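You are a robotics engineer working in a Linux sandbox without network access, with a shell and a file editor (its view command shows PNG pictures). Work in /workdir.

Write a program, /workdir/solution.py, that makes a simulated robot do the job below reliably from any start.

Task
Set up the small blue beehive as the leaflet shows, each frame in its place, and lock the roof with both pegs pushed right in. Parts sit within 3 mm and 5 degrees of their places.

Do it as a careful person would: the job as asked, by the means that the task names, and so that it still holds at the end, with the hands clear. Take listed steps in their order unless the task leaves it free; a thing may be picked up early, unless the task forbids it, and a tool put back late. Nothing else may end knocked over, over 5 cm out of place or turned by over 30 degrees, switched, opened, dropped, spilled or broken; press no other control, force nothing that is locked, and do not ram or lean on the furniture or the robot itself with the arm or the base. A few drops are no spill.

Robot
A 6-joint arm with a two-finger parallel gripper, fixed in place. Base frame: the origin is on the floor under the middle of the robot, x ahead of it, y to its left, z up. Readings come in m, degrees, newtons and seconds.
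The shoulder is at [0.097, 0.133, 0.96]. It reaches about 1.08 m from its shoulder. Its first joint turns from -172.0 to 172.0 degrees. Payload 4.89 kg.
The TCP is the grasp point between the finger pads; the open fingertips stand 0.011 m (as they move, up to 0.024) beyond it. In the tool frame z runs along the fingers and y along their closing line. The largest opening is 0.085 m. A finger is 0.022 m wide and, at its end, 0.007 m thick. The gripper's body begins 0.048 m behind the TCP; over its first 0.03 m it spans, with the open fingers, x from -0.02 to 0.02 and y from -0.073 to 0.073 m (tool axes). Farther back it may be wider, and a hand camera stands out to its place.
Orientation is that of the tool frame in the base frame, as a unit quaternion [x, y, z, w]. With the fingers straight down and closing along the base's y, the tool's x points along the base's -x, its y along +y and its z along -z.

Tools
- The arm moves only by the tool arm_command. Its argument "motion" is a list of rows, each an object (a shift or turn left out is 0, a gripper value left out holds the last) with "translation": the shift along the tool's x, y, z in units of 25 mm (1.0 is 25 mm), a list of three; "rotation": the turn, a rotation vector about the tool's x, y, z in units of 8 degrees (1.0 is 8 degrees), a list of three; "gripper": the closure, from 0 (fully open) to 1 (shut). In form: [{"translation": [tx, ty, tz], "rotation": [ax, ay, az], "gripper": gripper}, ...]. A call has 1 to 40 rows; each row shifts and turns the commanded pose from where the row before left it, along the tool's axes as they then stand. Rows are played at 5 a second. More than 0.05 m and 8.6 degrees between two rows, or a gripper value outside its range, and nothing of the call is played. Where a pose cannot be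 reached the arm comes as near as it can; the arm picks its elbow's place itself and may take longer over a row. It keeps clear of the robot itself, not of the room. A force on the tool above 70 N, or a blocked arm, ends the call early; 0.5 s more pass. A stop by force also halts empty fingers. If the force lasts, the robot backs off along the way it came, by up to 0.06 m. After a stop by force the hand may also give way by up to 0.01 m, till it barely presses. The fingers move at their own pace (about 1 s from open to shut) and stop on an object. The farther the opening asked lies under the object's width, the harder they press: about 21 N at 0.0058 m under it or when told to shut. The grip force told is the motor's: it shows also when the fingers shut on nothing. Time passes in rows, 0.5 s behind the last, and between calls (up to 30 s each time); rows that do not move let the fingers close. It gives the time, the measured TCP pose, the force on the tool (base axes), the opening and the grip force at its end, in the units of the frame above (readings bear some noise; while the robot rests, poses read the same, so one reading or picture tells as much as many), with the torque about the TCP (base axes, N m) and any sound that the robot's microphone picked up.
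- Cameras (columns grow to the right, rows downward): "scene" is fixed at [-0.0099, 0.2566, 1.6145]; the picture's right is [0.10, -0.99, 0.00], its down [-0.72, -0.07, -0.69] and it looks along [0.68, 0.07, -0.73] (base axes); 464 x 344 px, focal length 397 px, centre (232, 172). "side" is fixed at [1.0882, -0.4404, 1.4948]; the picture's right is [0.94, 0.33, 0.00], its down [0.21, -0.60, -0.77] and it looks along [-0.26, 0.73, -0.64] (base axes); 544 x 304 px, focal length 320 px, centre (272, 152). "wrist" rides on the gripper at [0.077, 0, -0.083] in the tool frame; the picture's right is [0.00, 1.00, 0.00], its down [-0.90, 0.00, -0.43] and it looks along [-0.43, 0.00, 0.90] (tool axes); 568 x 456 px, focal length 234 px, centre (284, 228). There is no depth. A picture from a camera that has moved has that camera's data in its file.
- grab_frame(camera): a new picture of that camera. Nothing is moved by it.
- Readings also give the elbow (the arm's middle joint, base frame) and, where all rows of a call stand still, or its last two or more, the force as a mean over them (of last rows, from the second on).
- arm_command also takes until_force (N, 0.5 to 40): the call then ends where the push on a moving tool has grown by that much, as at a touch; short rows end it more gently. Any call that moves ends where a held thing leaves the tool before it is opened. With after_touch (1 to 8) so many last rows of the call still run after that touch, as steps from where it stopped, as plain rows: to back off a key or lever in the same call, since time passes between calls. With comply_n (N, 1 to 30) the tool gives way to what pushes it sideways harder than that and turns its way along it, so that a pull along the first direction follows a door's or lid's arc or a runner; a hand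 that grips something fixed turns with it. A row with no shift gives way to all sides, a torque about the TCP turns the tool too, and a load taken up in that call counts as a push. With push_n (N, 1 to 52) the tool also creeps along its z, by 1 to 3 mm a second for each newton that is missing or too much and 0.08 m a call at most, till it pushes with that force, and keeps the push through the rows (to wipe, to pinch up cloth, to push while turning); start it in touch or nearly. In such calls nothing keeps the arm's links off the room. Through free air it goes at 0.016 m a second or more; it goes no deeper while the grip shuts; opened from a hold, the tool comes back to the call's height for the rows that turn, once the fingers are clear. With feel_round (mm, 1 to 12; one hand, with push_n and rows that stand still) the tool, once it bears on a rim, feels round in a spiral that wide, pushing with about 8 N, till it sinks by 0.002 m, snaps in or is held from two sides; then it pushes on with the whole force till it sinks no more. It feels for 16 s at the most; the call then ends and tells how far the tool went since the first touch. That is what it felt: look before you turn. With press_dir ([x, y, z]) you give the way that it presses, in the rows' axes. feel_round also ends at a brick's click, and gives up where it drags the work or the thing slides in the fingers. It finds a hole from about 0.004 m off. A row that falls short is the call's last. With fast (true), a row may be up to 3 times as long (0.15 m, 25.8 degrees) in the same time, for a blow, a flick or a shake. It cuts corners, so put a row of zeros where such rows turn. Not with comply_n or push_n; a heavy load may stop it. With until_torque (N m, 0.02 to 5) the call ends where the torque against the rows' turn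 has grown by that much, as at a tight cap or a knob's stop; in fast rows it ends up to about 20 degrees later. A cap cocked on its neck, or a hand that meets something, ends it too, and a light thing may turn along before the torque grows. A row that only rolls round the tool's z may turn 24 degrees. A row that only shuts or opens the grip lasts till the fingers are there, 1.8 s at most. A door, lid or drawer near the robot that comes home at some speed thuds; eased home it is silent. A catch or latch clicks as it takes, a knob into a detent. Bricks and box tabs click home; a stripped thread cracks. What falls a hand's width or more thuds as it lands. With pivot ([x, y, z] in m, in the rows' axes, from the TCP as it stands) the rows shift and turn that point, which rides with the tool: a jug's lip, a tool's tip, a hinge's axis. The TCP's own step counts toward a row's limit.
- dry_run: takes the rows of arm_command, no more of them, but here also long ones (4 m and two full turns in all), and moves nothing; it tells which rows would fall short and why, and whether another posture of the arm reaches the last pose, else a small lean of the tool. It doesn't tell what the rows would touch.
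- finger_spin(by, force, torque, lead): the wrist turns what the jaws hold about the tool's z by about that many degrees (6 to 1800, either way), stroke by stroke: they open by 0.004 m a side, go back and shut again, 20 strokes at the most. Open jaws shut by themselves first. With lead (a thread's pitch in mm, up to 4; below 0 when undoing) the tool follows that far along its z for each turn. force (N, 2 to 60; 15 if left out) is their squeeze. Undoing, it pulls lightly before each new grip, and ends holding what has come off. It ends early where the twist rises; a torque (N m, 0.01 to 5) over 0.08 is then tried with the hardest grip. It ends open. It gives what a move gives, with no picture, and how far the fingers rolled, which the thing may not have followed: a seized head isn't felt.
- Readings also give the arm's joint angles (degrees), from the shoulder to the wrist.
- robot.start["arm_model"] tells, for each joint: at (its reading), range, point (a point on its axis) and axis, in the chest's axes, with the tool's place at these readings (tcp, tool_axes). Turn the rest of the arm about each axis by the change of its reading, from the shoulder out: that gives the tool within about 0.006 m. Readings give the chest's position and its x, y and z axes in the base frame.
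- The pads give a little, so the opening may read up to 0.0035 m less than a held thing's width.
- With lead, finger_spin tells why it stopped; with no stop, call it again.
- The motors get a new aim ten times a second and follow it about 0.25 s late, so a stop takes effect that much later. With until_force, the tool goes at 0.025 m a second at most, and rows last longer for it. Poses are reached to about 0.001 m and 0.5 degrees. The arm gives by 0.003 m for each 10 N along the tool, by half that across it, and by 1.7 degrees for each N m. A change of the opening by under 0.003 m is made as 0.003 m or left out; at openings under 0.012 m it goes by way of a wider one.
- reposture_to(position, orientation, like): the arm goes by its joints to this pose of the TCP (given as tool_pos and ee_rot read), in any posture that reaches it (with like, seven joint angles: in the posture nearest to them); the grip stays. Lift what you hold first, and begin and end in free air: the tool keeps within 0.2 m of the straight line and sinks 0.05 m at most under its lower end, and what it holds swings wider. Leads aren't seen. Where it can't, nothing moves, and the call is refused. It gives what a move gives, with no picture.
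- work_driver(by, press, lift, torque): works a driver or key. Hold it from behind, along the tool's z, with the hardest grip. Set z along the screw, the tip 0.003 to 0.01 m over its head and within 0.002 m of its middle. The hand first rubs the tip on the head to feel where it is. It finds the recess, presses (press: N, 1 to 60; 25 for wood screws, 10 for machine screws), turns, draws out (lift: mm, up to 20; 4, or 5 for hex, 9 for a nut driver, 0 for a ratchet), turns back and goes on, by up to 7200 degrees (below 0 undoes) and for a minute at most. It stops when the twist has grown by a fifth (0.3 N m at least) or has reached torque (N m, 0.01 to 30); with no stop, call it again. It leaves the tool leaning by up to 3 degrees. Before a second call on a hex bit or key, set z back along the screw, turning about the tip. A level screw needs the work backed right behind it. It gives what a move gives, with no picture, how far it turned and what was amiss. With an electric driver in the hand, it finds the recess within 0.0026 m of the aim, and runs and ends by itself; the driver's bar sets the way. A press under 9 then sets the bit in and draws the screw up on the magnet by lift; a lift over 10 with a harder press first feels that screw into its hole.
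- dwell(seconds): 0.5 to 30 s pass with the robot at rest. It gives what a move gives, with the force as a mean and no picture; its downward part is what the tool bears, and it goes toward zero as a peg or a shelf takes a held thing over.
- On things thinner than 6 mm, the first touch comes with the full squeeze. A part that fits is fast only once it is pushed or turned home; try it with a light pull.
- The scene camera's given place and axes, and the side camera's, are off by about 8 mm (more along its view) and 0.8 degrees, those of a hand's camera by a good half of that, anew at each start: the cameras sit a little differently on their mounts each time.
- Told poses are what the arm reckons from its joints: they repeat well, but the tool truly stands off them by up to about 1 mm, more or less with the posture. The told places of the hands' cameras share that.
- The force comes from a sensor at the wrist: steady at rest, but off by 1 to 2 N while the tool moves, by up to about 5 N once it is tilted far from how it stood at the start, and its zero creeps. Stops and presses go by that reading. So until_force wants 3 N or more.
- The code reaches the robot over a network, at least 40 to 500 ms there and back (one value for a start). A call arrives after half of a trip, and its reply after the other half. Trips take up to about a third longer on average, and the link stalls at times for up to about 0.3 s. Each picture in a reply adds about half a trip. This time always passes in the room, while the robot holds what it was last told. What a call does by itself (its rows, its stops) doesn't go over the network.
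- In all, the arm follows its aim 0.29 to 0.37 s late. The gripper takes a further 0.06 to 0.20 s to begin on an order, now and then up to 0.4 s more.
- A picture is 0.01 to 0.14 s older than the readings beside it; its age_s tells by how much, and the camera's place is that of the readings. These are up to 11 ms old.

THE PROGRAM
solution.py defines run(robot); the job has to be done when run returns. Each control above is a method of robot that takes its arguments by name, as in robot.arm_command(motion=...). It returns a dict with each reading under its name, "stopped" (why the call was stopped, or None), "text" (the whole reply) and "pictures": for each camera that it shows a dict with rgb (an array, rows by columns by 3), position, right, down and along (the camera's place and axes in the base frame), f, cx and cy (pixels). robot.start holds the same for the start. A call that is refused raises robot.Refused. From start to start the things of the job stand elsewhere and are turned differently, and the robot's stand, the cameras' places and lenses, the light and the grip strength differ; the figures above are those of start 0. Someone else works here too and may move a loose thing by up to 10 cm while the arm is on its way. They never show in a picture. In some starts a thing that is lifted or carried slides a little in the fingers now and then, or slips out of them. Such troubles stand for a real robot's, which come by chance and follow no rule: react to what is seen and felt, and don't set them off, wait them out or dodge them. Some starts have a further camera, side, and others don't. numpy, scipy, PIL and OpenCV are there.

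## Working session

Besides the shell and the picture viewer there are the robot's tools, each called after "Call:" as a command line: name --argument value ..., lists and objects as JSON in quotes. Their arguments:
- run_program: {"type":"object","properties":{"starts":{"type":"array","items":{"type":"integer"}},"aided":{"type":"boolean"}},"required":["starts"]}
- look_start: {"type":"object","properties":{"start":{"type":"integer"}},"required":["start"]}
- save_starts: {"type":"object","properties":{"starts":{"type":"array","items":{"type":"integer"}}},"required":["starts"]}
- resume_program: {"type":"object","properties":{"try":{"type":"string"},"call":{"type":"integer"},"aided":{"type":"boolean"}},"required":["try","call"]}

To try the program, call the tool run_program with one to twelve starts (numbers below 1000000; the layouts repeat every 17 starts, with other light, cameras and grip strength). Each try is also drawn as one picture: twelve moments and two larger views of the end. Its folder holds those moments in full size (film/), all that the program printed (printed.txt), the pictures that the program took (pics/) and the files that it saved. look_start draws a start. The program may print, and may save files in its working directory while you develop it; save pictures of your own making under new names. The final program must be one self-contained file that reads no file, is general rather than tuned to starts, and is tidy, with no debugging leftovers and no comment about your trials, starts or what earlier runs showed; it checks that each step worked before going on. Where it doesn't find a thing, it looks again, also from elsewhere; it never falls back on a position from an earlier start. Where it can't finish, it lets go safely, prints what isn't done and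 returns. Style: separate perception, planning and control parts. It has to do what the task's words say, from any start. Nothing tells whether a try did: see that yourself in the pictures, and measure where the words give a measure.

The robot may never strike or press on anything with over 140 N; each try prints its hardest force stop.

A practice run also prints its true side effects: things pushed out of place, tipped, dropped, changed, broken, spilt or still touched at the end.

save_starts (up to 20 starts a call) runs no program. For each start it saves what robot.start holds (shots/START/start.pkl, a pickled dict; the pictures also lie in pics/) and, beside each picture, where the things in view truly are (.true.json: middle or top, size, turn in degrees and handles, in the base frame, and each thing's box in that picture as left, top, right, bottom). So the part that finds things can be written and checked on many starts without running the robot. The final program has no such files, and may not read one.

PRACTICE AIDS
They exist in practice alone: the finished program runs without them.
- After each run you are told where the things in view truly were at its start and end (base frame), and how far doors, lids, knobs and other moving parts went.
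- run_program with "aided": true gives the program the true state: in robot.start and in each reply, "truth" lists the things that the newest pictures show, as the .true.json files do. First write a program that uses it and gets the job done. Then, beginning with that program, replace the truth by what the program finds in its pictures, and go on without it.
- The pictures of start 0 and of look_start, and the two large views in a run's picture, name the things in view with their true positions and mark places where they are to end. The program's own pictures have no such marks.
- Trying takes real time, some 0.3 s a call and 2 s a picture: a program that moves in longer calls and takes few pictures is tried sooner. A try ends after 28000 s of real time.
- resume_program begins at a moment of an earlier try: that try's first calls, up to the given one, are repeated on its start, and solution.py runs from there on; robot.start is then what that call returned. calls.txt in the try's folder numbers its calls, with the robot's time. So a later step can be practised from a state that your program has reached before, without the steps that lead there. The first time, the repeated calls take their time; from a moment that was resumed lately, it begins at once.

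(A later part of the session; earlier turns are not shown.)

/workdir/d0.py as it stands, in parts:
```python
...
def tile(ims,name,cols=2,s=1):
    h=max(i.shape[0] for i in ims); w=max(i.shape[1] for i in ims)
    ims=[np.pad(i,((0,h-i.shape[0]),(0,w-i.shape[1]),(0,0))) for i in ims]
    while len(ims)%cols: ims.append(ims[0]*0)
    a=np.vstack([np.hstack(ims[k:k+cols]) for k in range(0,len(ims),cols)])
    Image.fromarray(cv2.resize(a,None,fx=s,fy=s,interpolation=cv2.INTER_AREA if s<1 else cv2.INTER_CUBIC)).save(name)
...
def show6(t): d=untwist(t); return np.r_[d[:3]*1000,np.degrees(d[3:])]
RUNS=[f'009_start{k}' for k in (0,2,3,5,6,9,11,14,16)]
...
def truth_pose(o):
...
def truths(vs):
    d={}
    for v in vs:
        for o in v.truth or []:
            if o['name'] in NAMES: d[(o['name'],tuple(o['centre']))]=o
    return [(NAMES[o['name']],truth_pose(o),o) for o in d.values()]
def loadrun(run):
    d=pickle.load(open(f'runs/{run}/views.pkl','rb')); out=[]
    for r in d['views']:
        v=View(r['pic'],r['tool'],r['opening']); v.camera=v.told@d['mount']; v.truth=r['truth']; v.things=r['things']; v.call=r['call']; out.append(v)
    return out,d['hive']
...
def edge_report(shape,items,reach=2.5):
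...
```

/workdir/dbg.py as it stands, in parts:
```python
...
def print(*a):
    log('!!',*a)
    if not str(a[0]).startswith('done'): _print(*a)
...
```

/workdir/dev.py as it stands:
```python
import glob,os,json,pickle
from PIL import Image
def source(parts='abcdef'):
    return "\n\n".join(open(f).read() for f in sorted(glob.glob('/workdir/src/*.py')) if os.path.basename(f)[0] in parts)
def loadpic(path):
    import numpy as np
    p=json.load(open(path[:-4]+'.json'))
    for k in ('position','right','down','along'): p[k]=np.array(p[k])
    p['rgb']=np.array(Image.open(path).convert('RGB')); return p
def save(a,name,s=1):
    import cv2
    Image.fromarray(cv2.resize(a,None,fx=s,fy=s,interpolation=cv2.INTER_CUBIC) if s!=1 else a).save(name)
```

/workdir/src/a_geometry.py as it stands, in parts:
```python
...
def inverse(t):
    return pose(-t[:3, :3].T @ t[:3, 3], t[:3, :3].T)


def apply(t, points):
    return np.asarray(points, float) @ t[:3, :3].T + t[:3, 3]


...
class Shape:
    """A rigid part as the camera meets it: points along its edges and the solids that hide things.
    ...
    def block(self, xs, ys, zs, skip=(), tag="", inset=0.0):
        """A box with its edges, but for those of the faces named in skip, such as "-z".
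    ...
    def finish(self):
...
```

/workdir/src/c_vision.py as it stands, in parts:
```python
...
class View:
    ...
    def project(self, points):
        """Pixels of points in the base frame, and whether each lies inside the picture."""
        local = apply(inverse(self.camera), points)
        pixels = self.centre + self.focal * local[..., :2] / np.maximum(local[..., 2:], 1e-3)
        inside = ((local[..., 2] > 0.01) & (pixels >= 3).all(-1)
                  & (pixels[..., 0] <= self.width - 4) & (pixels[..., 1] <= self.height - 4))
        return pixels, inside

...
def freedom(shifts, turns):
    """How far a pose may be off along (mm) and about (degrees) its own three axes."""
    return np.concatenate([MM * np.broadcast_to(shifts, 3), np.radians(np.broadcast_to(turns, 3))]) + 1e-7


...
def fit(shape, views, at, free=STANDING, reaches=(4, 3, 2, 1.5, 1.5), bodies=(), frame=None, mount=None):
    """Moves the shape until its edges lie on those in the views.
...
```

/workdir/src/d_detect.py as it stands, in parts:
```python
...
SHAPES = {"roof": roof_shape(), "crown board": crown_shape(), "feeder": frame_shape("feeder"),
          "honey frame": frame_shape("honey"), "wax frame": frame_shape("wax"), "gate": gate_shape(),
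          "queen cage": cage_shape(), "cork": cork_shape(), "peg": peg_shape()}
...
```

```bash
cd /workdir && cat src/h_control.py src/i_job.py; cat d0.py
```

```text
# ======================================================================================
# Control
# ======================================================================================

ROW_SHIFT, ROW_TURN, MOST_ROWS = 0.025, 8.0, 40
STILL = {"translation": [0.0, 0.0, 0.0]}


class Arm:
    """The arm and its gripper. Every move starts from the pose last read, with the arm at rest."""

    def __init__(self, robot, bracket):
        self.robot = robot
        self.bracket = bracket
        self.mount = np.eye(4)
        self.note(robot.start)

    def note(self, reply):
        self.at = tool_pose(reply)
        self.opening = reply["gripper_width"]
        self.force = np.array(reply.get("mean force", reply["force"]), float)
        self.moment = np.array(reply["moment"], float)
        self.stopped = reply.get("stopped")

    def rows(self, poses):
        steps = [untwist(inverse(a) @ b) for a, b in zip([self.at] + poses, poses)]
        return [{"translation": (step[:3] / ROW_SHIFT).tolist(),
                 "rotation": (np.degrees(step[3:]) / ROW_TURN).tolist()} for step in steps]

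    def play(self, poses, **options):
        """Runs through the poses, a row for each, and comes to rest. Tells whether nothing stopped it."""
        rows = self.rows(poses) + [STILL] * 2
        for first in range(0, len(rows), MOST_ROWS):
            self.note(self.robot.arm_command(motion=rows[first:first + MOST_ROWS], **options))
            if self.stopped:
                return False
        return True

    def follow(self, legs, laden=False):
        """Follows a route, easing in and out of each leg. Tells whether it got to the end."""
        step, turn_step = (0.02, 4.0) if laden else (0.03, 5.2)
        poses = []
        for leg in legs:
            shares = np.linspace(0, 1, int(max(leg.length / step, leg.angle / turn_step)) + 3)[1:]
            poses += [leg.along(share * share * (3 - 2 * share)) for share in shares]
        if not self.play(poses):
            return False
        distance, angle = gap(self.at, poses[-1])
        return distance < 4 * MM and angle < 2

    def feel(self, end, force, step=2 * MM, **options):
        """Goes straight to a pose in short rows, unless the push on the tool grows by the force on the way."""
        return self.play(line(self.at, end).poses(step, 1.0)[1:], until_force=force, **options)

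    def open(self, width):
        closure = float(np.clip(1 - width / WIDEST, 0, 1))
        self.note(self.robot.arm_command(motion=[{"gripper": closure}]))

    def shut(self):
        self.open(0.0)

    def rest(self):
        self.note(self.robot.dwell(seconds=0.5))

    def look(self):
        view = View(self.robot.grab_frame(camera="wrist")["pictures"]["wrist"])
        self.at = view.told @ inverse(self.bracket)
        view.camera, view.tool, view.opening = view.told @ self.mount, self.at, self.opening
        return view

    def look_from(self, camera):
        return View(self.robot.grab_frame(camera=camera)["pictures"][camera])
# ======================================================================================
# The job
# ======================================================================================

TALLEST = 125 * MM
HIVE_SIGHTS = [((0, 0, 116), 0.2, 0, -15), ((0, 0, 116), 0.2, -60, 5), ((0, 0, 116), 0.2, -130, -10),
               ((0, -40, 90), 0.25, 0, 25), ((0, 0, 116), 0.2, 60, 5), ((0, 0, 116), 0.2, 130, -10)]
SURVEY = [(-350, 70, 60), (-200, 70, 60), (-330, -120, 0), (-120, -120, 0), (80, -120, 0), (260, -120, 0),
          (420, -100, 0), (350, 70, 60), (200, 90, 60)]


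class Mishap(Exception):
    """Something went otherwise than planned."""


class Job:
    def __init__(self, robot):
        self.start = robot.start
        self.planner = Planner(robot.start)
        self.handling = Handling(self.planner)
        self.arm = Arm(robot, self.planner.bracket)
        self.steps = leaflet()
        self.scene = None
        self.held = None
        self.width = 0.0

    # ---------------------------------------------------------------- moving about

    def load(self):
        return Load(self.arm.opening) if self.held is None else Load(self.width, self.held.shape, self.held.local)

    def check_hold(self):
        if self.held is not None and self.arm.opening < self.width - 5 * MM:
            raise Mishap(f"the {self.held.kind} slipped out")

    def follow(self, legs):
        arrived = self.arm.follow(legs, self.held is not None)
        self.check_hold()
        if not arrived:
            raise Mishap("the arm did not get through")

    def travel(self, tool, unseen=()):
        """Goes to a pose by a free way, if possible high over the table. Tells whether there was a way."""
        bodies = [*self.scene.bodies(self.held), *unseen]
        for beneath in ([self.scene.blanket(TALLEST)], [])[self.held is not None:]:
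            legs = self.planner.route(self.arm.at, tool, self.load(), bodies, beneath)
            if legs is not None:
                self.follow(legs)
                return True
        return False

    def visit(self, point, distance, heading=0, lean=-15, height=TALLEST, shows=None):
        """A view of a point, taken from above everything of this height; None if there is no place for it."""
        unseen = [self.scene.blanket(height)]
        for tool in self.planner.viewpoints(point, distance, yaw_of(self.scene.bench) + 90 + heading, lean):
            if (self.planner.free(tool, self.load(), self.scene.bodies(self.held) + unseen) > 15 * MM
                    and (shows is None or shows((tool @ self.planner.bracket)[:3, 3])) and self.travel(tool, unseen)):
                return self.arm.look()
        return None

    def back_off(self, distance=STANDOFF):
        """Draws the empty hand back from what it is at."""
        start = self.handling.standoff(self.arm.at, self.load(), self.scene.bodies(), distance)
        self.follow([line(self.arm.at, self.arm.at @ shift(z=-distance / 2) if start is None else start)])

    # ---------------------------------------------------------------- finding things

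    def room_views(self):
        """Pictures of the room: those of the start first, then new ones from high up all round the robot."""
        top = tool_pose(self.start)
        for name, picture in self.start["pictures"].items():
            yield View(picture, top, self.start["gripper_width"]) if name == "wrist" else View(picture)
        for bearing in (0, 40, -40, 80, -80):
            tool = hand_pose(self.planner.arm.foot * (1, 1, 0) + apply(turn(Z, bearing), (0.5, 0, top[2, 3] + 0.1)),
                             bearing)
            legs = self.planner.route(self.arm.at, tool, self.load(), [], [([box((-2000, 2000), (-2000, 2000), (-500, -30))], pose(top[:3, 3]))])
            if legs is not None:
                self.follow(legs)
                yield self.arm.look()

    def find_hive(self):
        """Finds the hive, and with it the hand camera's true place."""
        for room in self.room_views():
            for rough in spot_hive(room, self.start["tool_pos"][2]):
                away = rough[:3, 1] @ (rough[:3, 3] - self.planner.arm.foot) > 0
                self.scene = Scene(rough @ turn(Z, 0 if away else 180))
                view = self.visit(apply(rough, (0, 0, 116 * MM)), 0.36, lean=-10, height=200 * MM)
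                found = view and sight_hive(view, self.scene.bench)
                if not found or not found.good(0.6):
                    continue
                self.scene = Scene(found.at)
                views = [view] + [self.visit(apply(found.at, MM * np.array(point)), *sight)
                                  for point, *sight in HIVE_SIGHTS]
                views = [view for view in views if view]
                found, mount = calibrate(views, found.at)
                if found.good(0.6):
                    self.scene, self.arm.mount = Scene(found.at), mount
                    return views
        raise Mishap("the hive was not found")

    def survey(self, views=(), heading=0, distance=0.29):
        """Looks over the whole board and takes stock of the parts that are not known yet."""
        bench = self.scene.bench
        views = [*views, *(self.visit(apply(bench, MM * np.array(spot)), distance, heading) for spot in SURVEY)]
        views = [view for view in views if view]
        if not self.scene.parts("board"):
            self.scene.add_board(views)
        self.scene.add_parts(views, apply(bench, (0.02, -0.04, 0)), (1.2, 0.6))

    def search(self, kind, near):
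        """Looks for a missing part round a point, then all over the table, each from more than one side."""
        known, views = len(self.scene.parts(kind)), []
        for offset, heading in (((0, 0), 0), ((-0.08, 0.05), 50), ((0.08, 0.05), -50)) if near is not None else ():
            view = self.visit(near + self.scene.bench[:3, :2] @ offset, 0.27, heading)
            views += [view] if view else []
            self.scene.add_parts(views, near, (0.5, 0.5))
            if len(self.scene.parts(kind)) > known:
                return
        for heading, distance in ((0, 0.29), (60, 0.26), (-60, 0.33)):
            self.survey((), heading, distance)
            if len(self.scene.parts(kind)) > known:
                return

    def lose(self, part):
        """Forgets where a part is, and looks for it again."""
        self.scene.things.remove(part)
        self.search(part.kind, part.middle)

    def orient_roof(self, roof):
        """Finds out which long side of the roof is its front, from the holes and the number on it."""
        sides = sorted((roof.at, roof.at @ turn(Z, 180)),
                       key=lambda at: -at[:3, 1] @ (at[:3, 3] - self.planner.arm.foot))
        for at in sides:
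            marks, bodies = apply(at, ROOF_FRONT.points[::6]), self.scene.occluders()

            def shows(eye):
                return (unit(eye - marks) @ -at[:3, 1]).min() > 0.45 and hidden(eye, marks, bodies).mean() < 0.2

            view = self.visit(apply(at, MM * np.array((0, -75, 50))), 0.27,
                              yaw_of(at) - yaw_of(self.scene.bench), 20, shows=shows)
            if view and self.scene.track(roof, [view]):
                at = roof.at @ turn(Z, 0 if roof.at[:3, 0] @ at[:3, 0] > 0 else 180)
                found = check(ROOF_FRONT, [view], at, self.scene.occluders(roof))
                if found.count >= 30 and not 0.3 < found.support < 0.5:
                    roof.at = at @ turn(Z, 0 if found.support > 0.4 else 180)
                    return
            elif view:
                self.lose(roof)
                raise Mishap("the roof is not where it was")
        raise Mishap("the front of the roof was not seen")

    def choose(self, step):
        """The loose part for a step: of two alike, the nearer one."""
        for searched in (False, True):
            loose = [part for part in self.scene.parts(step.kind) if part.base is None]
            if loose:
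                return min(loose, key=lambda part: np.linalg.norm(part.middle - self.scene.hive.middle))
            if not searched:
                self.search(step.kind, None)
        raise Mishap(f"no {step.kind} was found")

    # ---------------------------------------------------------------- taking a part

    def review(self, part):
        """Looks at a part and what lies round it. Whatever has left its place is looked for again."""
        view = self.arm.look()
        if not self.scene.track(part, [view]):
            lost = [part]
        else:
            lost = [thing for thing in self.scene.things if thing.kind in SHAPES and thing.base is None
                    and thing is not part and np.linalg.norm(thing.middle - part.middle) < 0.2
                    and self.scene.gone(thing, view)]
        if lost:
            self.back_off()
            self.lose(lost[0])
            raise Mishap(f"the {lost[0].kind} is not where it was")

    def come_to(self, part, step):
        """Brings the open hand before a part. Gives the way to take it and the step that the grip is for."""
        for _ in range(3):
            transfer, target = self.handling.plan(part, step, self.scene)
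            if transfer is None:
                break
            planned = part.at = part.at @ transfer.symmetry
            load, bodies = Load(transfer.opening), self.scene.bodies(part)
            if not self.travel(self.handling.standoff(planned @ transfer.tool, load, bodies)):
                break
            self.arm.open(transfer.opening)
            self.review(part)
            distance, angle = gap(planned @ transfer.tool, part.at @ transfer.tool)
            if distance < 4 * MM and (angle < 5 or part.kind == "cork"):
                if part.kind == "cork":
                    part.at = pose(part.at[:3, 3], planned[:3, :3])
                self.follow([line(self.arm.at, part.at @ inverse(planned) @ self.arm.at)])
                return transfer, target
        raise Mishap(f"the hand cannot get at the {part.kind}")

    def take(self, part, step):
        """Takes a part and lifts it a little. Gives the step that the grip is for."""
        transfer, target = self.come_to(part, step)
        for _ in range(2):
            self.arm.feel(part.at @ transfer.tool, 5, 4 * MM)
            if gap(self.arm.at, part.at @ transfer.tool)[0] > 2.5 * MM:
                self.back_off()
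                raise Mishap(f"the fingers met something at the {part.kind}")
            self.review(part)
            if gap(self.arm.at, part.at @ transfer.tool)[0] < 1 * MM:
                break
        off = untwist(inverse(part.at @ transfer.tool) @ self.arm.at) * (1, 0, 1, 0, 1, 0)
        self.arm.shut()
        if not -5 * MM < self.arm.opening - transfer.grip.width < 2.5 * MM:
            self.arm.open(transfer.opening)
            self.back_off()
            raise Mishap(f"the grip on the {part.kind} failed")
        self.held, self.width = part, transfer.grip.width
        part.base, part.local = self.arm, inverse(transfer.grip.tool @ twist(off))
        self.arm.feel(shift(z=12 * MM) @ self.arm.at, 14, 3 * MM)
        self.check_hold()
        return target

    # ---------------------------------------------------------------- putting it in

    def tool_for(self, step, distance):
        """Where the tool is when the held part is this far before its place."""
        return self.scene.parts(step.site)[0].at @ step.before(distance) @ inverse(self.held.local)

    def track_site(self, step, views):
        site = self.scene.parts(step.site)[0]
        for thing in (site.base, site) if step.site != "board" else ():
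            if thing is not None:
                self.scene.track(thing, views)

    def line_up(self, step, distance):
        """Holds the part before its place, by what the camera sees of both."""
        for _ in range(3):
            self.follow([line(self.arm.at, self.tool_for(step, distance))])
            aim, view = self.tool_for(step, distance), self.arm.look()
            self.scene.track_held(self.held, view)
            self.track_site(step, [view])
            if gap(aim, self.tool_for(step, distance))[0] < 2 * MM:
                break
        self.follow([line(self.arm.at, self.tool_for(step, distance))])

    def put_in(self, step):
        """Brings the held part into its place, as far as the fingers can go with it."""
        if not self.travel(self.tool_for(step, step.stops[0])):
            raise Mishap(f"there is no way for the {step.kind}")
        for distance in step.stops[:-1]:
            self.line_up(step, distance)
        for _ in range(4):
            self.line_up(step, step.stops[-1])
            way = self.scene.parts(step.site)[0].at[:3, :3] @ step.way
            early = self.handling.release_gap(self.tool_for(step, 0), self.width, way, self.scene.bodies(self.held))
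            if early is None:
                break
            self.arm.feel(self.tool_for(step, early or -2.5 * MM), 4, 1.5 * MM)
            self.check_hold()
            if (self.tool_for(step, early) - self.arm.at)[:3, 3] @ way < 1.8 * MM:
                return
        raise Mishap(f"the {step.kind} does not go in")

    def let_go(self, step):
        """Lets go of the part in its place, draws back, and tells whether the part sits there."""
        part, site = self.held, self.scene.parts(step.site)[0]
        self.arm.open(self.width + 4 * MM)
        self.held = None
        part.attach(site)
        part.local = step.place
        views = [self.arm.look()]
        self.back_off()
        views.append(self.arm.look())
        self.track_site(step, views)
        seen = self.scene.track_placed(part, views, [site.at @ step.before(MM * short) for short in (0, 4, 8, 14)])
        distance = np.linalg.norm(part.middle - apply(site.at @ step.place, part.shape.middle))
        angle = gap(part.local, step.place)[1]
        if seen and distance < 2.4 * MM and angle < 3.5 and step.site != "board":
            return True
        part.attach(None)
        if not seen:
            self.lose(part)
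        return False

    # ---------------------------------------------------------------- the whole

    def recover(self):
        """Empties the hand after a mishap."""
        part, self.held = self.held, None
        if part is not None:
            part.attach(None)
            self.arm.open(self.width + 4 * MM)
            self.back_off()
            self.lose(part)

    def carry_out(self, step):
        for _ in range(7):
            try:
                part = self.choose(step)
                if part.kind == "roof":
                    self.orient_roof(part)
                if self.let_go_after(self.take(part, step)):
                    step.part = part
                    return
            except Mishap as mishap:
                print(f"{step.name}: {mishap}")
                self.recover()
        raise Mishap("too many tries")

    def let_go_after(self, target):
        self.put_in(target)
        return self.let_go(target)

    def run(self):
        try:
            self.survey(self.find_hive())
            for step in self.steps:
                self.carry_out(step)
                print(f"done: {step.name}")
        except Mishap as mishap:
            print(f"gave up: {mishap}")
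            print("not done: " + ", ".join(step.name for step in self.steps if step.part is None))
        if self.scene is not None:
            self.visit(self.scene.hive.middle, 0.4, lean=10)


def run(robot):
    Job(robot).run()
import numpy as np, pickle, cv2, time, json, glob
from dev import *
exec(source('abcd'))
np.set_printoptions(precision=2,suppress=True,linewidth=160)
def load(run):
    d=pickle.load(open(f'runs/{run}/views.pkl','rb')); out=[]
    for r in d['views']:
        v=View(r['pic'],r['tool'],r['opening']); v.camera=v.told@d['mount']; v.tag=r['tag']; v.truth=r['truth']; out.append(v)
    return out,d['hive']
def tile(ims,name,cols=2,s=1):
    h=max(i.shape[0] for i in ims); w=max(i.shape[1] for i in ims)
    ims=[np.pad(i,((0,h-i.shape[0]),(0,w-i.shape[1]),(0,0))) for i in ims]
    while len(ims)%cols: ims.append(ims[0]*0)
    a=np.vstack([np.hstack(ims[k:k+cols]) for k in range(0,len(ims),cols)])
    Image.fromarray(cv2.resize(a,None,fx=s,fy=s,interpolation=cv2.INTER_AREA if s<1 else cv2.INTER_CUBIC)).save(name)
def overlay(v,items,s=3,crop=None,bodies=()):
    im=cv2.resize(v.rgb,None,fx=s,fy=s,interpolation=cv2.INTER_CUBIC); allp=[]
    for shape,at in items:
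        idx,px,n=edge_points(v,shape,at,bodies); allp.append(px)
        for p in px: cv2.circle(im,tuple(np.round(((p+0.5)*s-0.5)*4).astype(int)),3,(255,0,0),-1,cv2.LINE_AA,2)
    if crop is not None and len(np.vstack(allp)):
        px=np.vstack(allp); lo=np.maximum((px.min(0)-crop)*s,0).astype(int); hi=((px.max(0)+crop)*s).astype(int); im=im[lo[1]:hi[1],lo[0]:hi[0]]
    return im
def show6(t): d=untwist(t); return np.r_[d[:3]*1000,np.degrees(d[3:])]
RUNS=[f'009_start{k}' for k in (0,2,3,5,6,9,11,14,16)]
NAMES={'red-marked honey frame':'honey','pale wax frame':'wax','frame feeder':'feeder','entrance gate':'gate','crown board':'crown','queen cage':'cage','cork bung':'cork','hive roof':'roof','roof peg':'peg','hive body':'hive'}
def truth_pose(o):
    n=NAMES.get(o['name']); c=flat_pose(*o['centre'],o['yaw'])
    if n in('honey','wax','feeder'): return c@shift(z=0.0425)
    if n=='gate': return c@shift(z=-0.026)
    if n=='crown': return c@shift(z=-0.0145)
    if n=='cage': return c@turn(Y,o['tilt'])@shift(z=-0.027)
    if n=='cork': return c@shift(z=-0.0115)
    if n=='roof': return c@shift(z=-0.059)
    if n=='peg': return c@shift(y=0.0015)
    if n=='hive': return c@shift(0,0.0165,-0.058)
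def truths(vs):
    d={}
    for v in vs:
        for o in v.truth or []:
            if o['name'] in NAMES: d[(o['name'],tuple(o['centre']))]=o
    return [(NAMES[o['name']],truth_pose(o),o) for o in d.values()]
def loadrun(run):
    d=pickle.load(open(f'runs/{run}/views.pkl','rb')); out=[]
    for r in d['views']:
        v=View(r['pic'],r['tool'],r['opening']); v.camera=v.told@d['mount']; v.truth=r['truth']; v.things=r['things']; v.call=r['call']; out.append(v)
    return out,d['hive']
ALL=dict(SHAPES,hive=HIVE,board=BOARD,rack=RACK,holder=HOLDER)
def edge_report(shape,items,reach=2.5):
    acc={}
    for v,at,bodies in items:
        idx,px,n=edge_points(v,shape,at,bodies)
        if len(idx)<3: continue
        e=shape.edges[idx]; miss,clear=nearest_edges(v,px,n,e,reach); cr=crowded(px,n,e)
        terms=motion_terms(v,apply(at,shape.points[idx]),n)@at[:3,:3]*MM
        for k in np.unique(e):
            m=(e==k)&(clear>0.4)&~cr
            if m.sum()>=2: acc.setdefault(k,[]).append((terms[m],miss[m]))
    for k,l in sorted(acc.items()):
        if shape.kinds[shape.edges==k][0]==2: continue
        A=np.vstack([a for a,b in l]); b=np.concatenate([b for a,b in l]); w0=np.concatenate([np.full(len(b),1/len(b)) for a,b in l]); x=np.zeros(3)
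        for it in range(8):
            w=w0/(1+((b-A@x)/0.5)**2); N=A.T@(A*w[:,None])/0.3**2+np.eye(3)/9; x=np.linalg.solve(N,A.T@(w*b)/0.3**2)
        p=shape.points[shape.edges==k].mean(0)*1000; t=shape.tangents[shape.edges==k][0]
        print(f'{k:3d} {shape.tags[k]:8s} dir {"xyz"[np.abs(t).argmax()]} at',p,'->',p+x,'sd',np.sqrt(np.diag(np.linalg.inv(N))),len(l),'rms %.2f'%np.median(np.abs(b-A@x)))
```

```bash
cd /workdir && cat runs/010_start3/log.txt | cut -c1-220 | head -150
```

```text
   #1 follow True left=[-0.5 -0.6 -0.0 -0.2 0.0 0.1]
   #3 follow True left=[0.3 -0.3 -0.2 0.0 -0.0 0.3]
   #5 follow True left=[0.8 -0.1 -0.6 0.1 0.1 -0.3]
   #7 follow True left=[0.3 0.4 1.1 -0.1 0.2 0.4]
   #9 follow True left=[-0.2 -0.3 -0.3 -0.2 0.0 -0.4]
   #11 follow True left=[1.0 -0.8 -0.2 -0.0 0.1 0.1]
   #13 follow True left=[0.1 0.2 0.1 -0.2 -0.2 0.3]
   #15 follow True left=[0.6 -0.2 1.1 0.2 0.0 -0.0]
   #17 follow True left=[0.7 -0.3 0.6 -0.2 -0.0 -0.2]
   #19 follow True left=[-0.4 0.0 -0.0 -0.1 0.2 0.4]
   #21 follow True left=[-0.7 0.1 0.1 0.2 -0.1 -0.1]
   #23 follow True left=[0.2 -0.1 0.2 -0.2 -0.1 0.2]
   #25 follow True left=[-0.2 0.3 -0.1 0.0 -0.0 -0.2]
   #27 follow True left=[0.3 -0.1 0.6 -0.1 0.1 0.2]
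   #29 follow True left=[0.7 -0.4 0.1 -0.1 0.2 0.2]
   #31 follow True left=[-0.1 0.0 0.1 0.2 0.0 -0.2]
   found [('roof', '[299.9 90.8 0.4 -0.0 0.0 132.8]'), ('crown board', '[-270.4 -145.3 -0.3 -0.1 -0.0 -0.1]'), ('feeder', '[-275.1 29.9 97.3 -0.0 0.0 0.0]'), ('honey frame', '[-229.2 29.8 97.3 0.0 0.0 0.1]'), ('honey fra
== gate in its guides #32 t=64
   plan gate in its guides cost 0.1 w48 open62 at [298.0 -140.4 -0.3 -0.0 -0.0 -0.3]
   #33 follow True left=[0.6 1.8 1.3 -0.4 -0.1 0.4]
   track gate v[16] True d=[0.5 0.3 0.3 -0.0 0.0 -0.1] 1.00/86
   #36 follow True left=[-0.2 -0.6 0.1 -0.1 -0.1 0.1]
   #37 feel True left=[1.2 -0.4 -0.9 0.2 0.0 -0.3] F=[-0.1  0.3 -0.2] M=[-0.04 -0.05  0.  ]
   track gate v[17] True d=[-0.2 0.4 -0.1 -0.0 0.0 -0.1] 1.00/86
   #39 feel True left=[-0.3 -0.2 -0.1 -0.1 0.3 -0.1] F=[ 0.2  0.3 -0.4] M=[ 0.   -0.03  0.01]
   track gate v[18] True d=[-0.1 0.0 0.0 -0.0 -0.0 0.0] 1.00/86
   #41 shut 48.1
   #42 feel True left=[0.1 -0.1 0.5 0.0 0.0 0.0] F=[ 0.1  0.1 -0.6] M=[ 0.   -0.03  0.  ]
   #43 follow True left=[-0.2 -0.6 0.5 0.2 -0.4 0.2]
   #44 follow True left=[-0.5 0.2 -0.8 0.0 0.3 -0.2]
   track_held gate v19 True d=[0.2 -1.3 -0.9 -3.1 -0.1 0.1] 1.00/81 1.00/81 1.00/81 1.00/81 1.00/81
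   track hive v[19] True d=[0.2 -0.2 0.2 0.0 -0.0 0.0] 0.90/389
   #46 follow True left=[0.1 -0.0 0.2 0.0 -0.3 -0.0]
   #47 stopped=stopped in row 27: the force on the tool changed by as much as was asked; the commanded pose now lies on the row's line, as far along as the tool got F=[ 0.7  0.4 -1. ] M=[-0.05  0.02  0.02] w=0.0481 {}
   #47 feel False left=[1.1 0.3 1.7 -0.4 -0.0 -0.2] F=[ 0.7  0.4 -1. ] M=[-0.05  0.02  0.02]
   #50 follow True left=[-0.0 0.0 0.5 0.1 0.0 0.0]
   track hive v[20, 21] True d=[0.0 -0.0 0.1 -0.0 0.0 0.0] 0.82/729
   track_placed gate v[20, 21] True d=[0.7 0.5 -0.7 -1.1 0.0 -0.1] 1.00/116 0.48/169 0.51/176 0.30/190
   let_go True off=[0.7 0.5 -0.7 -1.1 0.0 -0.1]
!! done: gate in its guides
== honey frame in slot 1 #51 t=119
   plan honey frame in slot 1 cost 3.0 w22 open36 at [-229.2 29.8 97.3 0.0 0.0 0.1]
   #52 follow True left=[-0.2 -0.8 -0.1 0.0 0.1 -0.1]
   track honey frame v[22] True d=[0.4 0.0 -0.3 -0.0 0.0 0.1] 1.00/154
   #55 follow True left=[0.1 -0.6 0.3 -0.1 0.0 -0.1]
   #56 feel True left=[0.1 1.1 0.0 0.0 0.1 -0.1] F=[ 0.1 -0.   0.6] M=[-0.01  0.    0.01]
   track honey frame v[23] True d=[-0.1 -0.1 -0.1 -0.0 0.0 -0.1] 1.00/154
   #58 feel True left=[0.5 -0.2 0.0 -0.2 -0.2 0.1] F=[0.2 0.  0. ] M=[-0.02  0.03  0.01]
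   track honey frame v[24] True d=[0.0 0.0 0.1 -0.0 -0.0 0.0] 1.00/154
   #60 shut 22.1
   #61 feel True left=[-0.1 0.1 0.1 0.1 0.1 -0.0] F=[-0.1  0.2 -1.4] M=[-0.03  0.    0.  ]
   #62 follow True left=[0.0 0.5 -0.1 -0.2 0.1 0.1]
   #63 follow True left=[0.1 0.3 -0.3 0.3 -0.4 -0.1]
   track_held honey frame v25 True d=[0.3 -0.2 0.3 -0.4 -0.4 0.1] 0.99/143
   track hive v[25] True d=[-0.4 0.2 -0.5 -0.0 0.0 -0.0] 0.90/588
   #65 follow True left=[0.3 -0.5 0.3 -0.0 0.4 0.2]
   #66 follow True left=[-0.4 0.0 0.3 -0.3 -0.2 0.2]
   track_held honey frame v26 True d=[-0.0 -0.1 0.1 -0.1 0.1 -0.0] 1.00/143
   track hive v[26] True d=[0.3 -0.4 -0.0 -0.0 0.0 0.1] 0.88/444
   #68 follow True left=[-0.1 -0.3 0.1 0.2 0.1 0.1]
   #69 feel True left=[0.2 -0.4 0.7 0.2 0.1 -0.5] F=[-0.4  0.  -1.2] M=[ 0.01 -0.08  0.02]
   #72 follow True left=[-0.2 -0.0 -0.4 -0.1 0.1 -0.0]
   track hive v[27, 28] True d=[-0.2 0.1 0.1 0.0 0.0 -0.0] 0.89/1063
   track_placed honey frame v[27, 28] True d=[-0.4 -0.2 0.8 -0.4 -0.2 -0.3] 1.00/311 0.99/311 0.99/311 0.54/300
   let_go True off=[-0.4 -0.2 0.8 -0.4 -0.2 -0.3]
!! done: honey frame in slot 1
== honey frame in slot 4 #73 t=154
   plan honey frame in slot 4 cost 0.0 w22 open36 at [-321.0 29.7 97.4 0.0 0.0 -0.0]
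   #74 follow True left=[-0.4 0.4 -0.8 -0.1 -0.2 0.2]
   track honey frame v[29] True d=[0.2 0.1 -0.6 -0.0 0.0 0.2] 1.00/154
   #77 follow True left=[0.2 -0.4 0.8 0.0 0.1 0.0]
   #78 feel True left=[0.3 -0.1 -1.0 -0.1 -0.2 0.1] F=[-0.4  0.2 -0. ] M=[-0.01 -0.04  0.02]
   track honey frame v[30] True d=[0.2 -0.2 -0.1 -0.0 0.0 -0.1] 1.00/154
   #80 feel True left=[0.4 -0.1 0.2 0.1 0.2 -0.0] F=[-0.1  0.4  0. ] M=[-0.06 -0.02  0.02]
   track honey frame v[31] True d=[-0.1 0.1 0.0 -0.0 -0.0 -0.0] 1.00/154
   #82 shut 22.1
   #83 feel True left=[-0.4 0.1 -0.2 0.0 0.0 0.0] F=[ 0.1  0.3 -1.3] M=[-0.05  0.01  0.  ]
   #84 follow True left=[0.7 -0.2 0.2 0.1 0.2 0.1]
   #85 follow True left=[-0.1 0.5 -0.1 0.1 0.2 0.1]
   track_held honey frame v32 True d=[0.2 -0.3 0.3 -0.7 -0.1 0.1] 0.94/143
   track hive v[32] True d=[0.4 -0.3 0.2 -0.0 -0.1 -0.1] 0.97/570
   #87 follow True left=[0.9 -0.3 0.6 -0.4 -0.2 0.3]
   #88 follow True left=[-0.3 -0.4 -0.5 -0.1 0.2 -0.2]
   track_held honey frame v33 True d=[0.0 0.0 -0.1 0.2 -0.3 -0.1] 0.99/143
   track hive v[33] True d=[-0.0 -0.1 -0.2 -0.0 0.0 0.0] 0.93/452
   #90 follow True left=[0.4 0.2 0.2 -0.0 -0.1 0.2]
   #91 stopped=stopped in row 21: the force on the tool changed by as much as was asked; the commanded pose now lies on the row's line, as far along as the tool got F=[-0.3 -0.2  0.9] M=[ 0.   -0.05  0.01] w=0.0221 {}
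   #91 feel False left=[1.1 0.2 3.4 -0.1 -0.2 -0.3] F=[-0.3 -0.2  0.9] M=[ 0.   -0.05  0.01]
   #94 follow True left=[0.2 0.2 0.2 0.0 0.1 0.0]
   track hive v[34, 35] True d=[-0.0 0.1 0.2 0.0 -0.0 -0.0] 0.93/959
   track_placed honey frame v[34, 35] True d=[0.1 -0.4 1.2 -0.3 0.1 -0.4] 0.97/309 1.00/308 0.83/310 0.52/304
   let_go True off=[0.1 -0.4 1.2 -0.3 0.1 -0.4]
!! done: honey frame in slot 4
== wax frame in slot 2 #95 t=194
   plan wax frame in slot 2 cost 0.6 w22 open36 at [-183.3 29.8 97.1 -0.0 0.0 0.1]
   #96 follow True left=[-0.6 0.0 -0.1 0.2 0.4 0.1]
   track wax frame v[36] True d=[0.5 0.3 -0.4 -0.0 -0.0 0.1] 0.99/102
   #99 follow True left=[-0.3 0.7 0.7 -0.1 0.0 -0.1]
   #100 feel True left=[0.1 0.3 0.1 -0.1 -0.1 -0.1] F=[-0.3  0.1 -0.3] M=[-0.01 -0.05  0.01]
   track wax frame v[37] True d=[-0.1 -0.3 0.1 -0.0 -0.0 -0.1] 0.99/102
   #102 shut 22.1
   #103 feel True left=[-0.1 -0.2 -0.0 0.0 0.0 0.0] F=[-0.   0.3 -0.6] M=[-0.08  0.01  0.  ]
   #104 follow True left=[0.7 -0.9 0.2 0.1 -0.5 0.1]
   #105 follow True left=[0.5 0.3 -0.0 -0.3 -0.1 0.1]
   track_held wax frame v38 True d=[0.2 -0.2 0.8 -1.2 -0.3 0.2] 0.94/87
   track hive v[38] True d=[0.2 0.3 -0.5 0.0 -0.0 0.1] 0.92/555
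   #107 follow True left=[0.4 -1.1 -0.1 -0.0 0.2 0.2]
   #108 follow True left=[0.2 -0.0 0.6 0.1 0.0 -0.3]
   track_held wax frame v39 True d=[-0.0 0.0 0.1 -0.1 -0.3 -0.0] 0.94/87
   track hive v[39] True d=[-0.4 -0.4 -0.1 -0.0 0.0 -0.1] 0.94/430
   #110 follow True left=[0.4 0.5 -0.4 0.1 -0.3 0.1]
   #111 feel True left=[-0.4 0.7 1.3 -0.0 0.2 -0.2] F=[ 0.1  0.5 -0.3] M=[-0.06  0.02  0.02]
   #114 follow True left=[-0.0 0.0 -0.1 -0.1 -0.0 -0.0]
   track hive v[40, 41] True d=[-0.1 0.2 0.2 0.0 -0.0 0.1] 0.90/964
   track_placed wax frame v[40, 41] True d=[-0.5 -0.3 0.9 -0.6 -0.2 -0.1] 0.98/194 0.93/194 0.83/207 0.48/218
   let_go True off=[-0.5 -0.3 0.9 -0.6 -0.2 -0.1]
!! done: wax frame in slot 2
== wax frame in slot 3 #115 t=228
   plan wax frame in slot 3 cost 0.8 w22 open36 at [-366.9 29.6 97.4 -0.0 0.0 -0.0]
   #116 follow True left=[-0.1 0.4 0.1 0.0 0.4 0.0]
   track wax frame v[42] True d=[0.0 0.2 -0.4 -0.0 -0.0 -0.1] 0.95/102
   #119 follow True left=[0.2 0.1 0.5 -0.1 0.1 0.0]
   #120 feel True left=[0.1 0.6 -0.1 0.5 -0.0 0.2] F=[-0.1  0.4  0.4] M=[-0.06 -0.02  0.01]
   track wax frame v[43] True d=[0.2 -0.0 -0.2 -0.0 0.0 0.1] 0.99/102
   #122 shut 22.1
   #123 feel True left=[-0.3 0.0 -0.1 0.0 0.0 0.0] F=[-0.6  0.3 -0.9] M=[-0.05 -0.06  0.  ]
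   #124 follow True left=[-2.3 -0.3 0.9 -0.1 0.3 -0.5]
   #125 follow True left=[0.1 -0.7 -0.6 0.2 -0.0 0.1]
   track_held wax frame v44 True d=[0.2 -0.1 0.7 -0.8 -0.1 0.2] 0.92/87
   track hive v[44] True d=[-0.0 0.1 0.2 -0.0 -0.0 -0.1] 0.95/519
   #127 follow True left=[0.6 0.5 0.6 -0.2 -0.5 0.3]
   #128 follow True left=[0.1 -0.2 -0.3 0.2 0.3 -0.2]
   track_held wax frame v45 True d=[-0.0 -0.1 0.3 -0.1 -0.3 0.0] 0.92/87
   track hive v[45] True d=[0.2 -0.3 -0.1 0.0 0.0 0.0] 0.94/429
   #130 follow True left=[0.8 0.2 -0.1 -0.1 0.2 -0.2]
   #131 feel True left=[-0.3 -0.4 0.5 -0.4 -0.1 0.3] F=[ 0.  0. -0.] M=[ 0.01  0.   -0.01]
   #134 follow True left=[0.0 0.3 -0.3 -0.0 -0.0 0.1]
   track hive v[46, 47] True d=[-0.1 -0.1 -0.0 -0.0 0.0 -0.0] 0.93/963
   track_placed wax frame v[46, 47] True d=[-0.1 -0.3 0.7 -0.6 -0.1 0.2] 0.98/195 0.95/197 0.79/190 0.55/209
   let_go True off=[-0.1 -0.3 0.7 -0.6 -0.1 0.2]
!! done: wax frame in slot 3
== feeder in slot 5 #135 t=266
   plan feeder in slot 5 cost 3.0 w22 open36 at [-275.1 29.9 97.3 -0.0 0.0 0.0]
   #136 follow True left=[1.0 -0.6 -1.1 -0.1 0.2 0.1]
   track feeder v[48] True d=[0.2 0.1 -0.4 -0.0 0.0 0.0] 1.00/98
   #139 follow True left=[0.2 -0.2 0.6 -0.1 0.1 0.0]
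   #140 feel True left=[-0.7 -0.4 -1.1 -0.1 0.2 0.1] F=[-0.3  0.5 -0.1] M=[-0.06 -0.06  0.02]
   track feeder v[49] True d=[0.1 -0.0 -0.1 -0.0 0.0 -0.0] 1.00/98
   #142 feel True left=[0.2 0.1 0.2 -0.1 0.2 0.1] F=[-0.3  0.6  0.1] M=[-0.06 -0.02  0.01]
   track feeder v[50] True d=[-0.1 -0.2 -0.2 -0.0 -0.0 0.0] 1.00/98
```

```bash
cd /workdir && cat > m7.py <<'E'
from d0 import *
items=[]
for run in ('010_start3','010_start10'):
    vs,hive=loadrun(run)
    for k,v in enumerate(vs):
        for o in v.truth or []:
            if o['name']=='queen cage':
                at=truth_pose(o); d=np.linalg.norm(v.eye-apply(at,(0,0,0.048)))
                if d<0.22: print(run,k,'%.3f'%d,o['centre'],o['yaw'],o.get('tilt'),o.get('size'),'%.1f'%(v.opening*1000))
E
python m7.py; ls runs | tail -20
```

```text
010_start3 16 0.172 [0.692, -0.125, 0.779] -104.0 0 [0.016, 0.036, 0.054] 62.3
010_start3 17 0.120 [0.692, -0.125, 0.779] -104.0 0 [0.016, 0.036, 0.054] 62.3
010_start3 18 0.121 [0.692, -0.125, 0.779] -104.0 0 [0.016, 0.036, 0.054] 62.3
010_start3 70 0.188 [0.692, -0.125, 0.779] -104.0 0 [0.016, 0.036, 0.054] 29.7
010_start3 71 0.126 [0.692, -0.125, 0.779] -104.0 0 [0.016, 0.036, 0.054] 29.7
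010_start3 72 0.126 [0.553, 0.316, 0.934] -44.0 0 [0.016, 0.036, 0.054] 16.1
010_start3 73 0.126 [0.554, 0.316, 0.907] -45.0 1 [0.016, 0.036, 0.054] 16.1
010_start3 74 0.126 [0.554, 0.317, 0.908] -44.0 1 [0.016, 0.036, 0.054] 16.1
010_start3 75 0.126 [0.553, 0.317, 0.907] -45.0 0 [0.016, 0.036, 0.054] 16.1
010_start3 76 0.126 [0.554, 0.316, 0.907] -45.0 0 [0.016, 0.036, 0.054] 16.1
010_start10 17 0.198 [0.719, 0.015, 0.779] -131.0 0 [0.016, 0.036, 0.054] 62.4
010_start10 18 0.198 [0.719, 0.015, 0.779] -131.0 0 [0.016, 0.036, 0.054] 62.4
010_start10 72 0.182 [0.719, 0.015, 0.779] -131.0 0 [0.016, 0.036, 0.054] 29.1
010_start10 73 0.124 [0.719, 0.015, 0.779] -131.0 0 [0.016, 0.036, 0.054] 29.1
010_start10 74 0.123 [0.719, 0.015, 0.779] -131.0 0 [0.016, 0.036, 0.054] 29.1
010_start10 75 0.123 [0.483, 0.387, 0.933] -45.0 1 [0.016, 0.036, 0.054] 16.0
010_start10 76 0.123 [0.482, 0.388, 0.935] -44.0 1 [0.016, 0.036, 0.054] 16.0
010_start10 77 0.123 [0.483, 0.388, 0.909] -44.0 1 [0.016, 0.036, 0.054] 16.0
010_start10 78 0.123 [0.482, 0.388, 0.861] -45.0 0 [0.016, 0.036, 0.054] 19.6
010_start10 79 0.184 [0.482, 0.388, 0.861] -45.0 0 [0.016, 0.036, 0.054] 19.6
010_start10 80 0.183 [0.482, 0.388, 0.861] -45.0 0 [0.016, 0.036, 0.054] 29.7
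010_start10 81 0.123 [0.482, 0.388, 0.861] -45.0 0 [0.016, 0.036, 0.054] 29.7
010_start10 82 0.124 [0.482, 0.388, 0.861] -45.0 0 [0.016, 0.036, 0.054] 29.7
010_start10 83 0.125 [0.484, 0.391, 0.932] -45.0 2 [0.016, 0.036, 0.054] 16.0
010_start10 84 0.124 [0.481, 0.388, 0.935] -45.0 1 [0.016, 0.036, 0.054] 16.0
010_start10 85 0.124 [0.482, 0.388, 0.91] -45.0 1 [0.016, 0.036, 0.054] 16.0
010_start10 86 0.125 [0.481, 0.388, 0.861] -45.0 0 [0.016, 0.036, 0.054] 19.6
010_start10 87 0.186 [0.481, 0.388, 0.861] -45.0 0 [0.016, 0.036, 0.054] 19.6
010_start10 88 0.182 [0.481, 0.388, 0.861] -45.0 0 [0.016, 0.036, 0.054] 29.7
010_start10 89 0.122 [0.481, 0.388, 0.861] -45.0 0 [0.016, 0.036, 0.054] 29.7
010_start10 90 0.122 [0.481, 0.388, 0.861] -45.0 0 [0.016, 0.036, 0.054] 29.7
010_start10 91 0.123 [0.485, 0.391, 0.932] -45.0 2 [0.016, 0.036, 0.054] 16.0
010_start10 92 0.124 [0.483, 0.391, 0.906] -44.0 3 [0.016, 0.036, 0.054] 16.0
010_start10 93 0.123 [0.481, 0.39, 0.908] -45.0 1 [0.016, 0.036, 0.054] 16.0
010_start10 94 0.123 [0.481, 0.389, 0.908] -45.0 1 [0.016, 0.036, 0.054] 16.0
010_start10 95 0.123 [0.481, 0.388, 0.908] -45.0 0 [0.016, 0.036, 0.054] 16.0
010_start10 96 0.123 [0.481, 0.388, 0.908] -44.0 1 [0.016, 0.036, 0.054] 16.0
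008_start11
008_start12
008_start13
008_start15
008_start16
008_start4
008_start7
008_start8
009_start0
009_start11
009_start14
009_start16
009_start2
009_start3
009_start5
009_start6
009_start9
010_start10
010_start3
011_start10
```

```bash
cd /workdir && cat > m7.py <<'E'
from d0 import *
vs,hive=loadrun('010_start10')
ims=[]
for k in (73,74,76,79,81,82):
    v=vs[k]; o=[o for o in v.truth if o['name']=='queen cage'][0]; at=truth_pose(o)
    px=v.project(apply(at,SHAPES['queen cage'].corners))[0]; c=px.mean(0).astype(int)
    ims.append(cv2.resize(v.rgb[c[1]-55:c[1]+45,c[0]-45:c[0]+45],None,fx=5,fy=5,interpolation=cv2.INTER_CUBIC))
tile(ims,'v/a.png',3)
E
python m7.py
```

```text
(no output)
```

View /workdir/v/a.png

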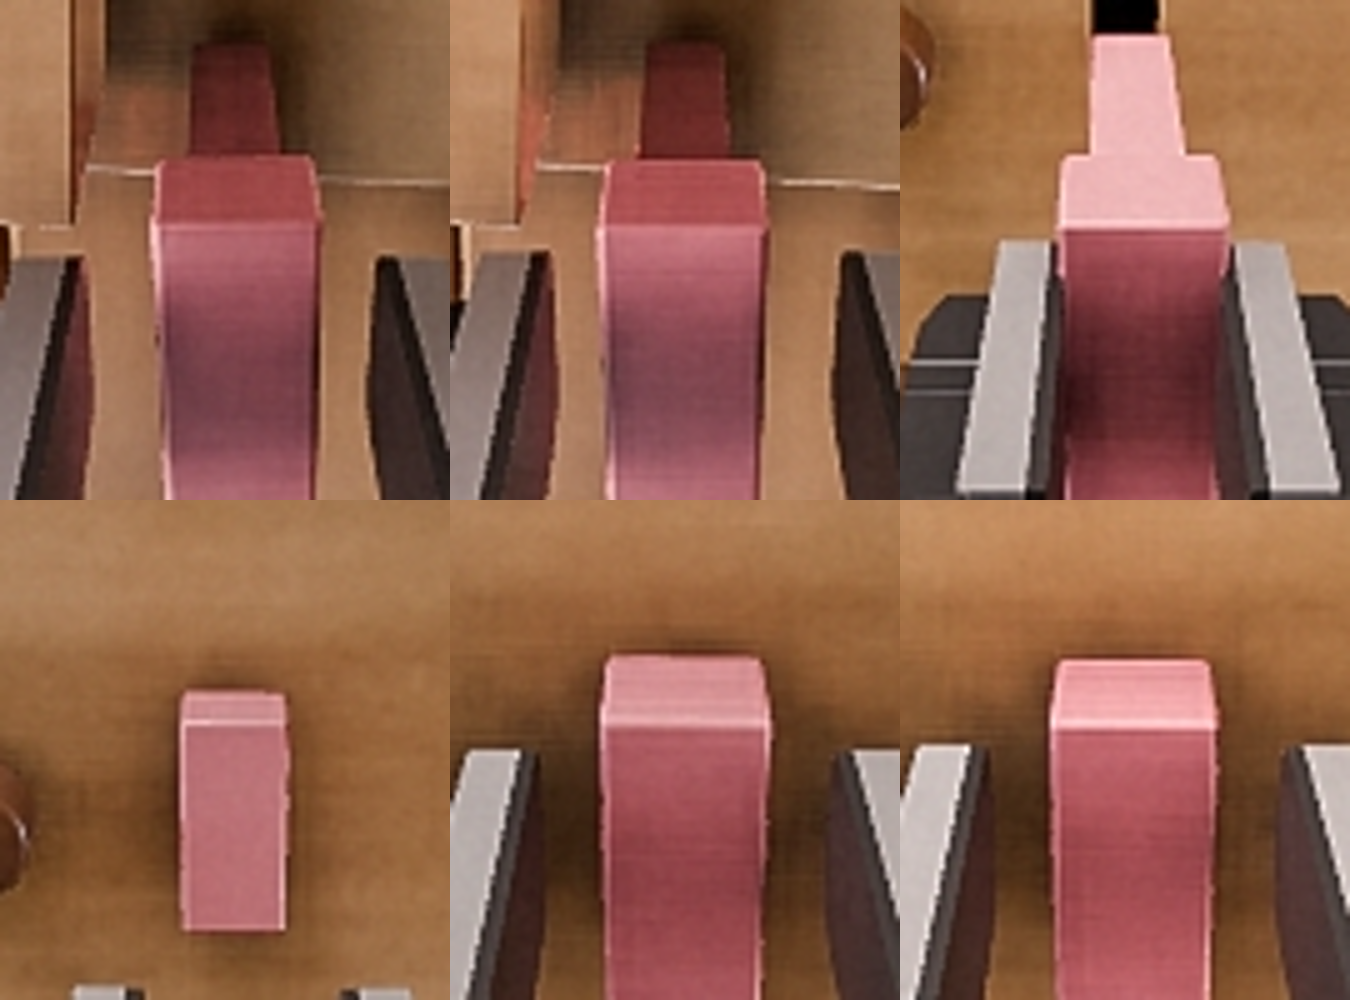

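```bash
cd /workdir && cat > m8.py <<'E'
from d0 import *
def cage(zh=40,ins=0.8):
    s=Shape(2)
    s.block((-8, 8), (-18, 18), (zh, 54), tag="head", inset=ins)
    s.block((-5, 5), (-15, 15), (0, zh), skip=("+z",), tag="body")
    return s.finish()
S=cage()
items=[]
for run in RUNS+['010_start3','010_start10']:
    vs,hive=(load if run[:3]=='009' else loadrun)(run)
    for n,at,o in truths(vs):
        if n!='cage' or o['centre'][2]>0.8 : continue
        use=[v for v in vs if any(t['name']=='queen cage' and t['centre']==o['centre'] for t in v.truth or []) and np.linalg.norm(v.eye-at[:3,3])<0.3]
        if len(use)<2: continue
        if o['tilt']>45: print(run,'lying',o); continue
        at[2,3]=hive[2,3]
        f=fit(S,use,at,freedom((3,3,0.2),(0.05,0.05,3)))
        print(run,len(use),'%.2f'%f.support,show6(inverse(at)@f.at))
        items+=[(v,f.at,()) for v in use]
edge_report(S,items)
E
python m8.py
```

```text
009_start2 2 0.73 [ 0.06 -0.55 -0.01 -0.   -0.01 -0.59]
009_start5 3 0.88 [-0.45 -0.06  0.04  0.    0.01  0.54]
009_start6 2 0.84 [ 0.65  0.12  0.05 -0.01 -0.01  0.72]
009_start9 3 0.86 [0.45 0.36 0.08 0.01 0.   1.1 ]
009_start11 lying {'name': 'queen cage', 'centre': [0.843, 0.059, 0.747], 'size': [0.016, 0.036, 0.054], 'yaw': 129.0, 'tilt': 86, 'foot_top_z': [0.737, 0.757]}
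009_start14 4 0.91 [ 0.35 -0.33  0.22 -0.01 -0.    0.75]
009_start16 3 0.83 [-0.29  0.65  0.05  0.   -0.   -1.01]
010_start3 7 0.82 [ 0.33  0.66  0.11 -0.01  0.   -0.01]
010_start10 11 0.71 [-0.53 -0.02  0.23  0.02 -0.02 -1.02]
  0 head     dir x at [  0.   -17.76  40.24] -> [  0.   -18.43  40.87] sd [3.   0.12 0.16] 15 rms 0.17
  1 head     dir x at [  0.   -17.76  53.76] -> [  0.   -17.69  53.99] sd [3.   0.07 0.13] 21 rms 0.44
  2 head     dir x at [ 0.   17.76 40.24] -> [ 0.   18.11 40.  ] sd [3.   0.59 1.36] 3 rms 0.18
  3 head     dir x at [ 0.   17.76 53.76] -> [-0.   17.83 53.56] sd [3.   0.08 0.11] 26 rms 0.39
  4 head     dir y at [-7.76  0.   40.24] -> [-7.95 -0.   40.29] sd [0.13 3.   0.61] 7 rms 0.16
  5 head     dir y at [ 7.76  0.   40.24] -> [ 8.08  0.   40.46] sd [0.16 3.   0.2 ] 8 rms 0.27
  6 head     dir y at [-7.76  0.   53.76] -> [-7.76 -0.   53.99] sd [0.06 3.   0.18] 24 rms 0.38
  7 head     dir y at [ 7.76  0.   53.76] -> [ 7.75  0.   54.2 ] sd [0.07 3.   0.11] 21 rms 0.36
  8 head     dir z at [ -7.76 -17.76  47.  ] -> [ -7.62 -17.93  47.  ] sd [0.05 0.11 3.  ] 18 rms 0.25
  9 head     dir z at [-7.76 17.76 47.  ] -> [-7.76 17.78 47.  ] sd [0.15 0.13 3.  ] 7 rms 0.13
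 10 head     dir z at [  7.76 -17.76  47.  ] -> [  8.04 -17.62  47.  ] sd [0.08 0.11 3.  ] 20 rms 0.40
 11 head     dir z at [ 7.76 17.76 47.  ] -> [ 7.74 17.86 47.  ] sd [0.11 0.11 3.  ] 13 rms 0.15
 12 body     dir x at [  0. -15.   0.] -> [  0.   -14.68   0.43] sd [3.   0.14 0.2 ] 17 rms 0.36
 13 body     dir x at [ 0. 15.  0.] -> [-0.   15.25  1.77] sd [3.   0.57 1.56] 3 rms 0.06
 14 body     dir y at [-5. -0.  0.] -> [-5.19  0.    1.  ] sd [0.15 3.   0.8 ] 7 rms 0.15
 15 body     dir y at [ 5. -0.  0.] -> [5.06 0.   0.45] sd [0.19 3.   0.37] 11 rms 0.58
 16 body     dir z at [ -5. -15.  20.] -> [ -5.08 -14.94  20.  ] sd [0.05 0.11 3.  ] 24 rms 0.25
 17 body     dir z at [-5. 15. 20.] -> [-5.02 14.96 20.  ] sd [0.08 0.15 3.  ] 9 rms 0.21
 18 body     dir z at [  5. -15.  20.] -> [  5.07 -15.2   20.  ] sd [0.05 0.11 3.  ] 25 rms 0.24
 19 body     dir z at [ 5. 15. 20.] -> [ 5.08 15.1  20.  ] sd [0.12 0.12 3.  ] 12 rms 0.19
```

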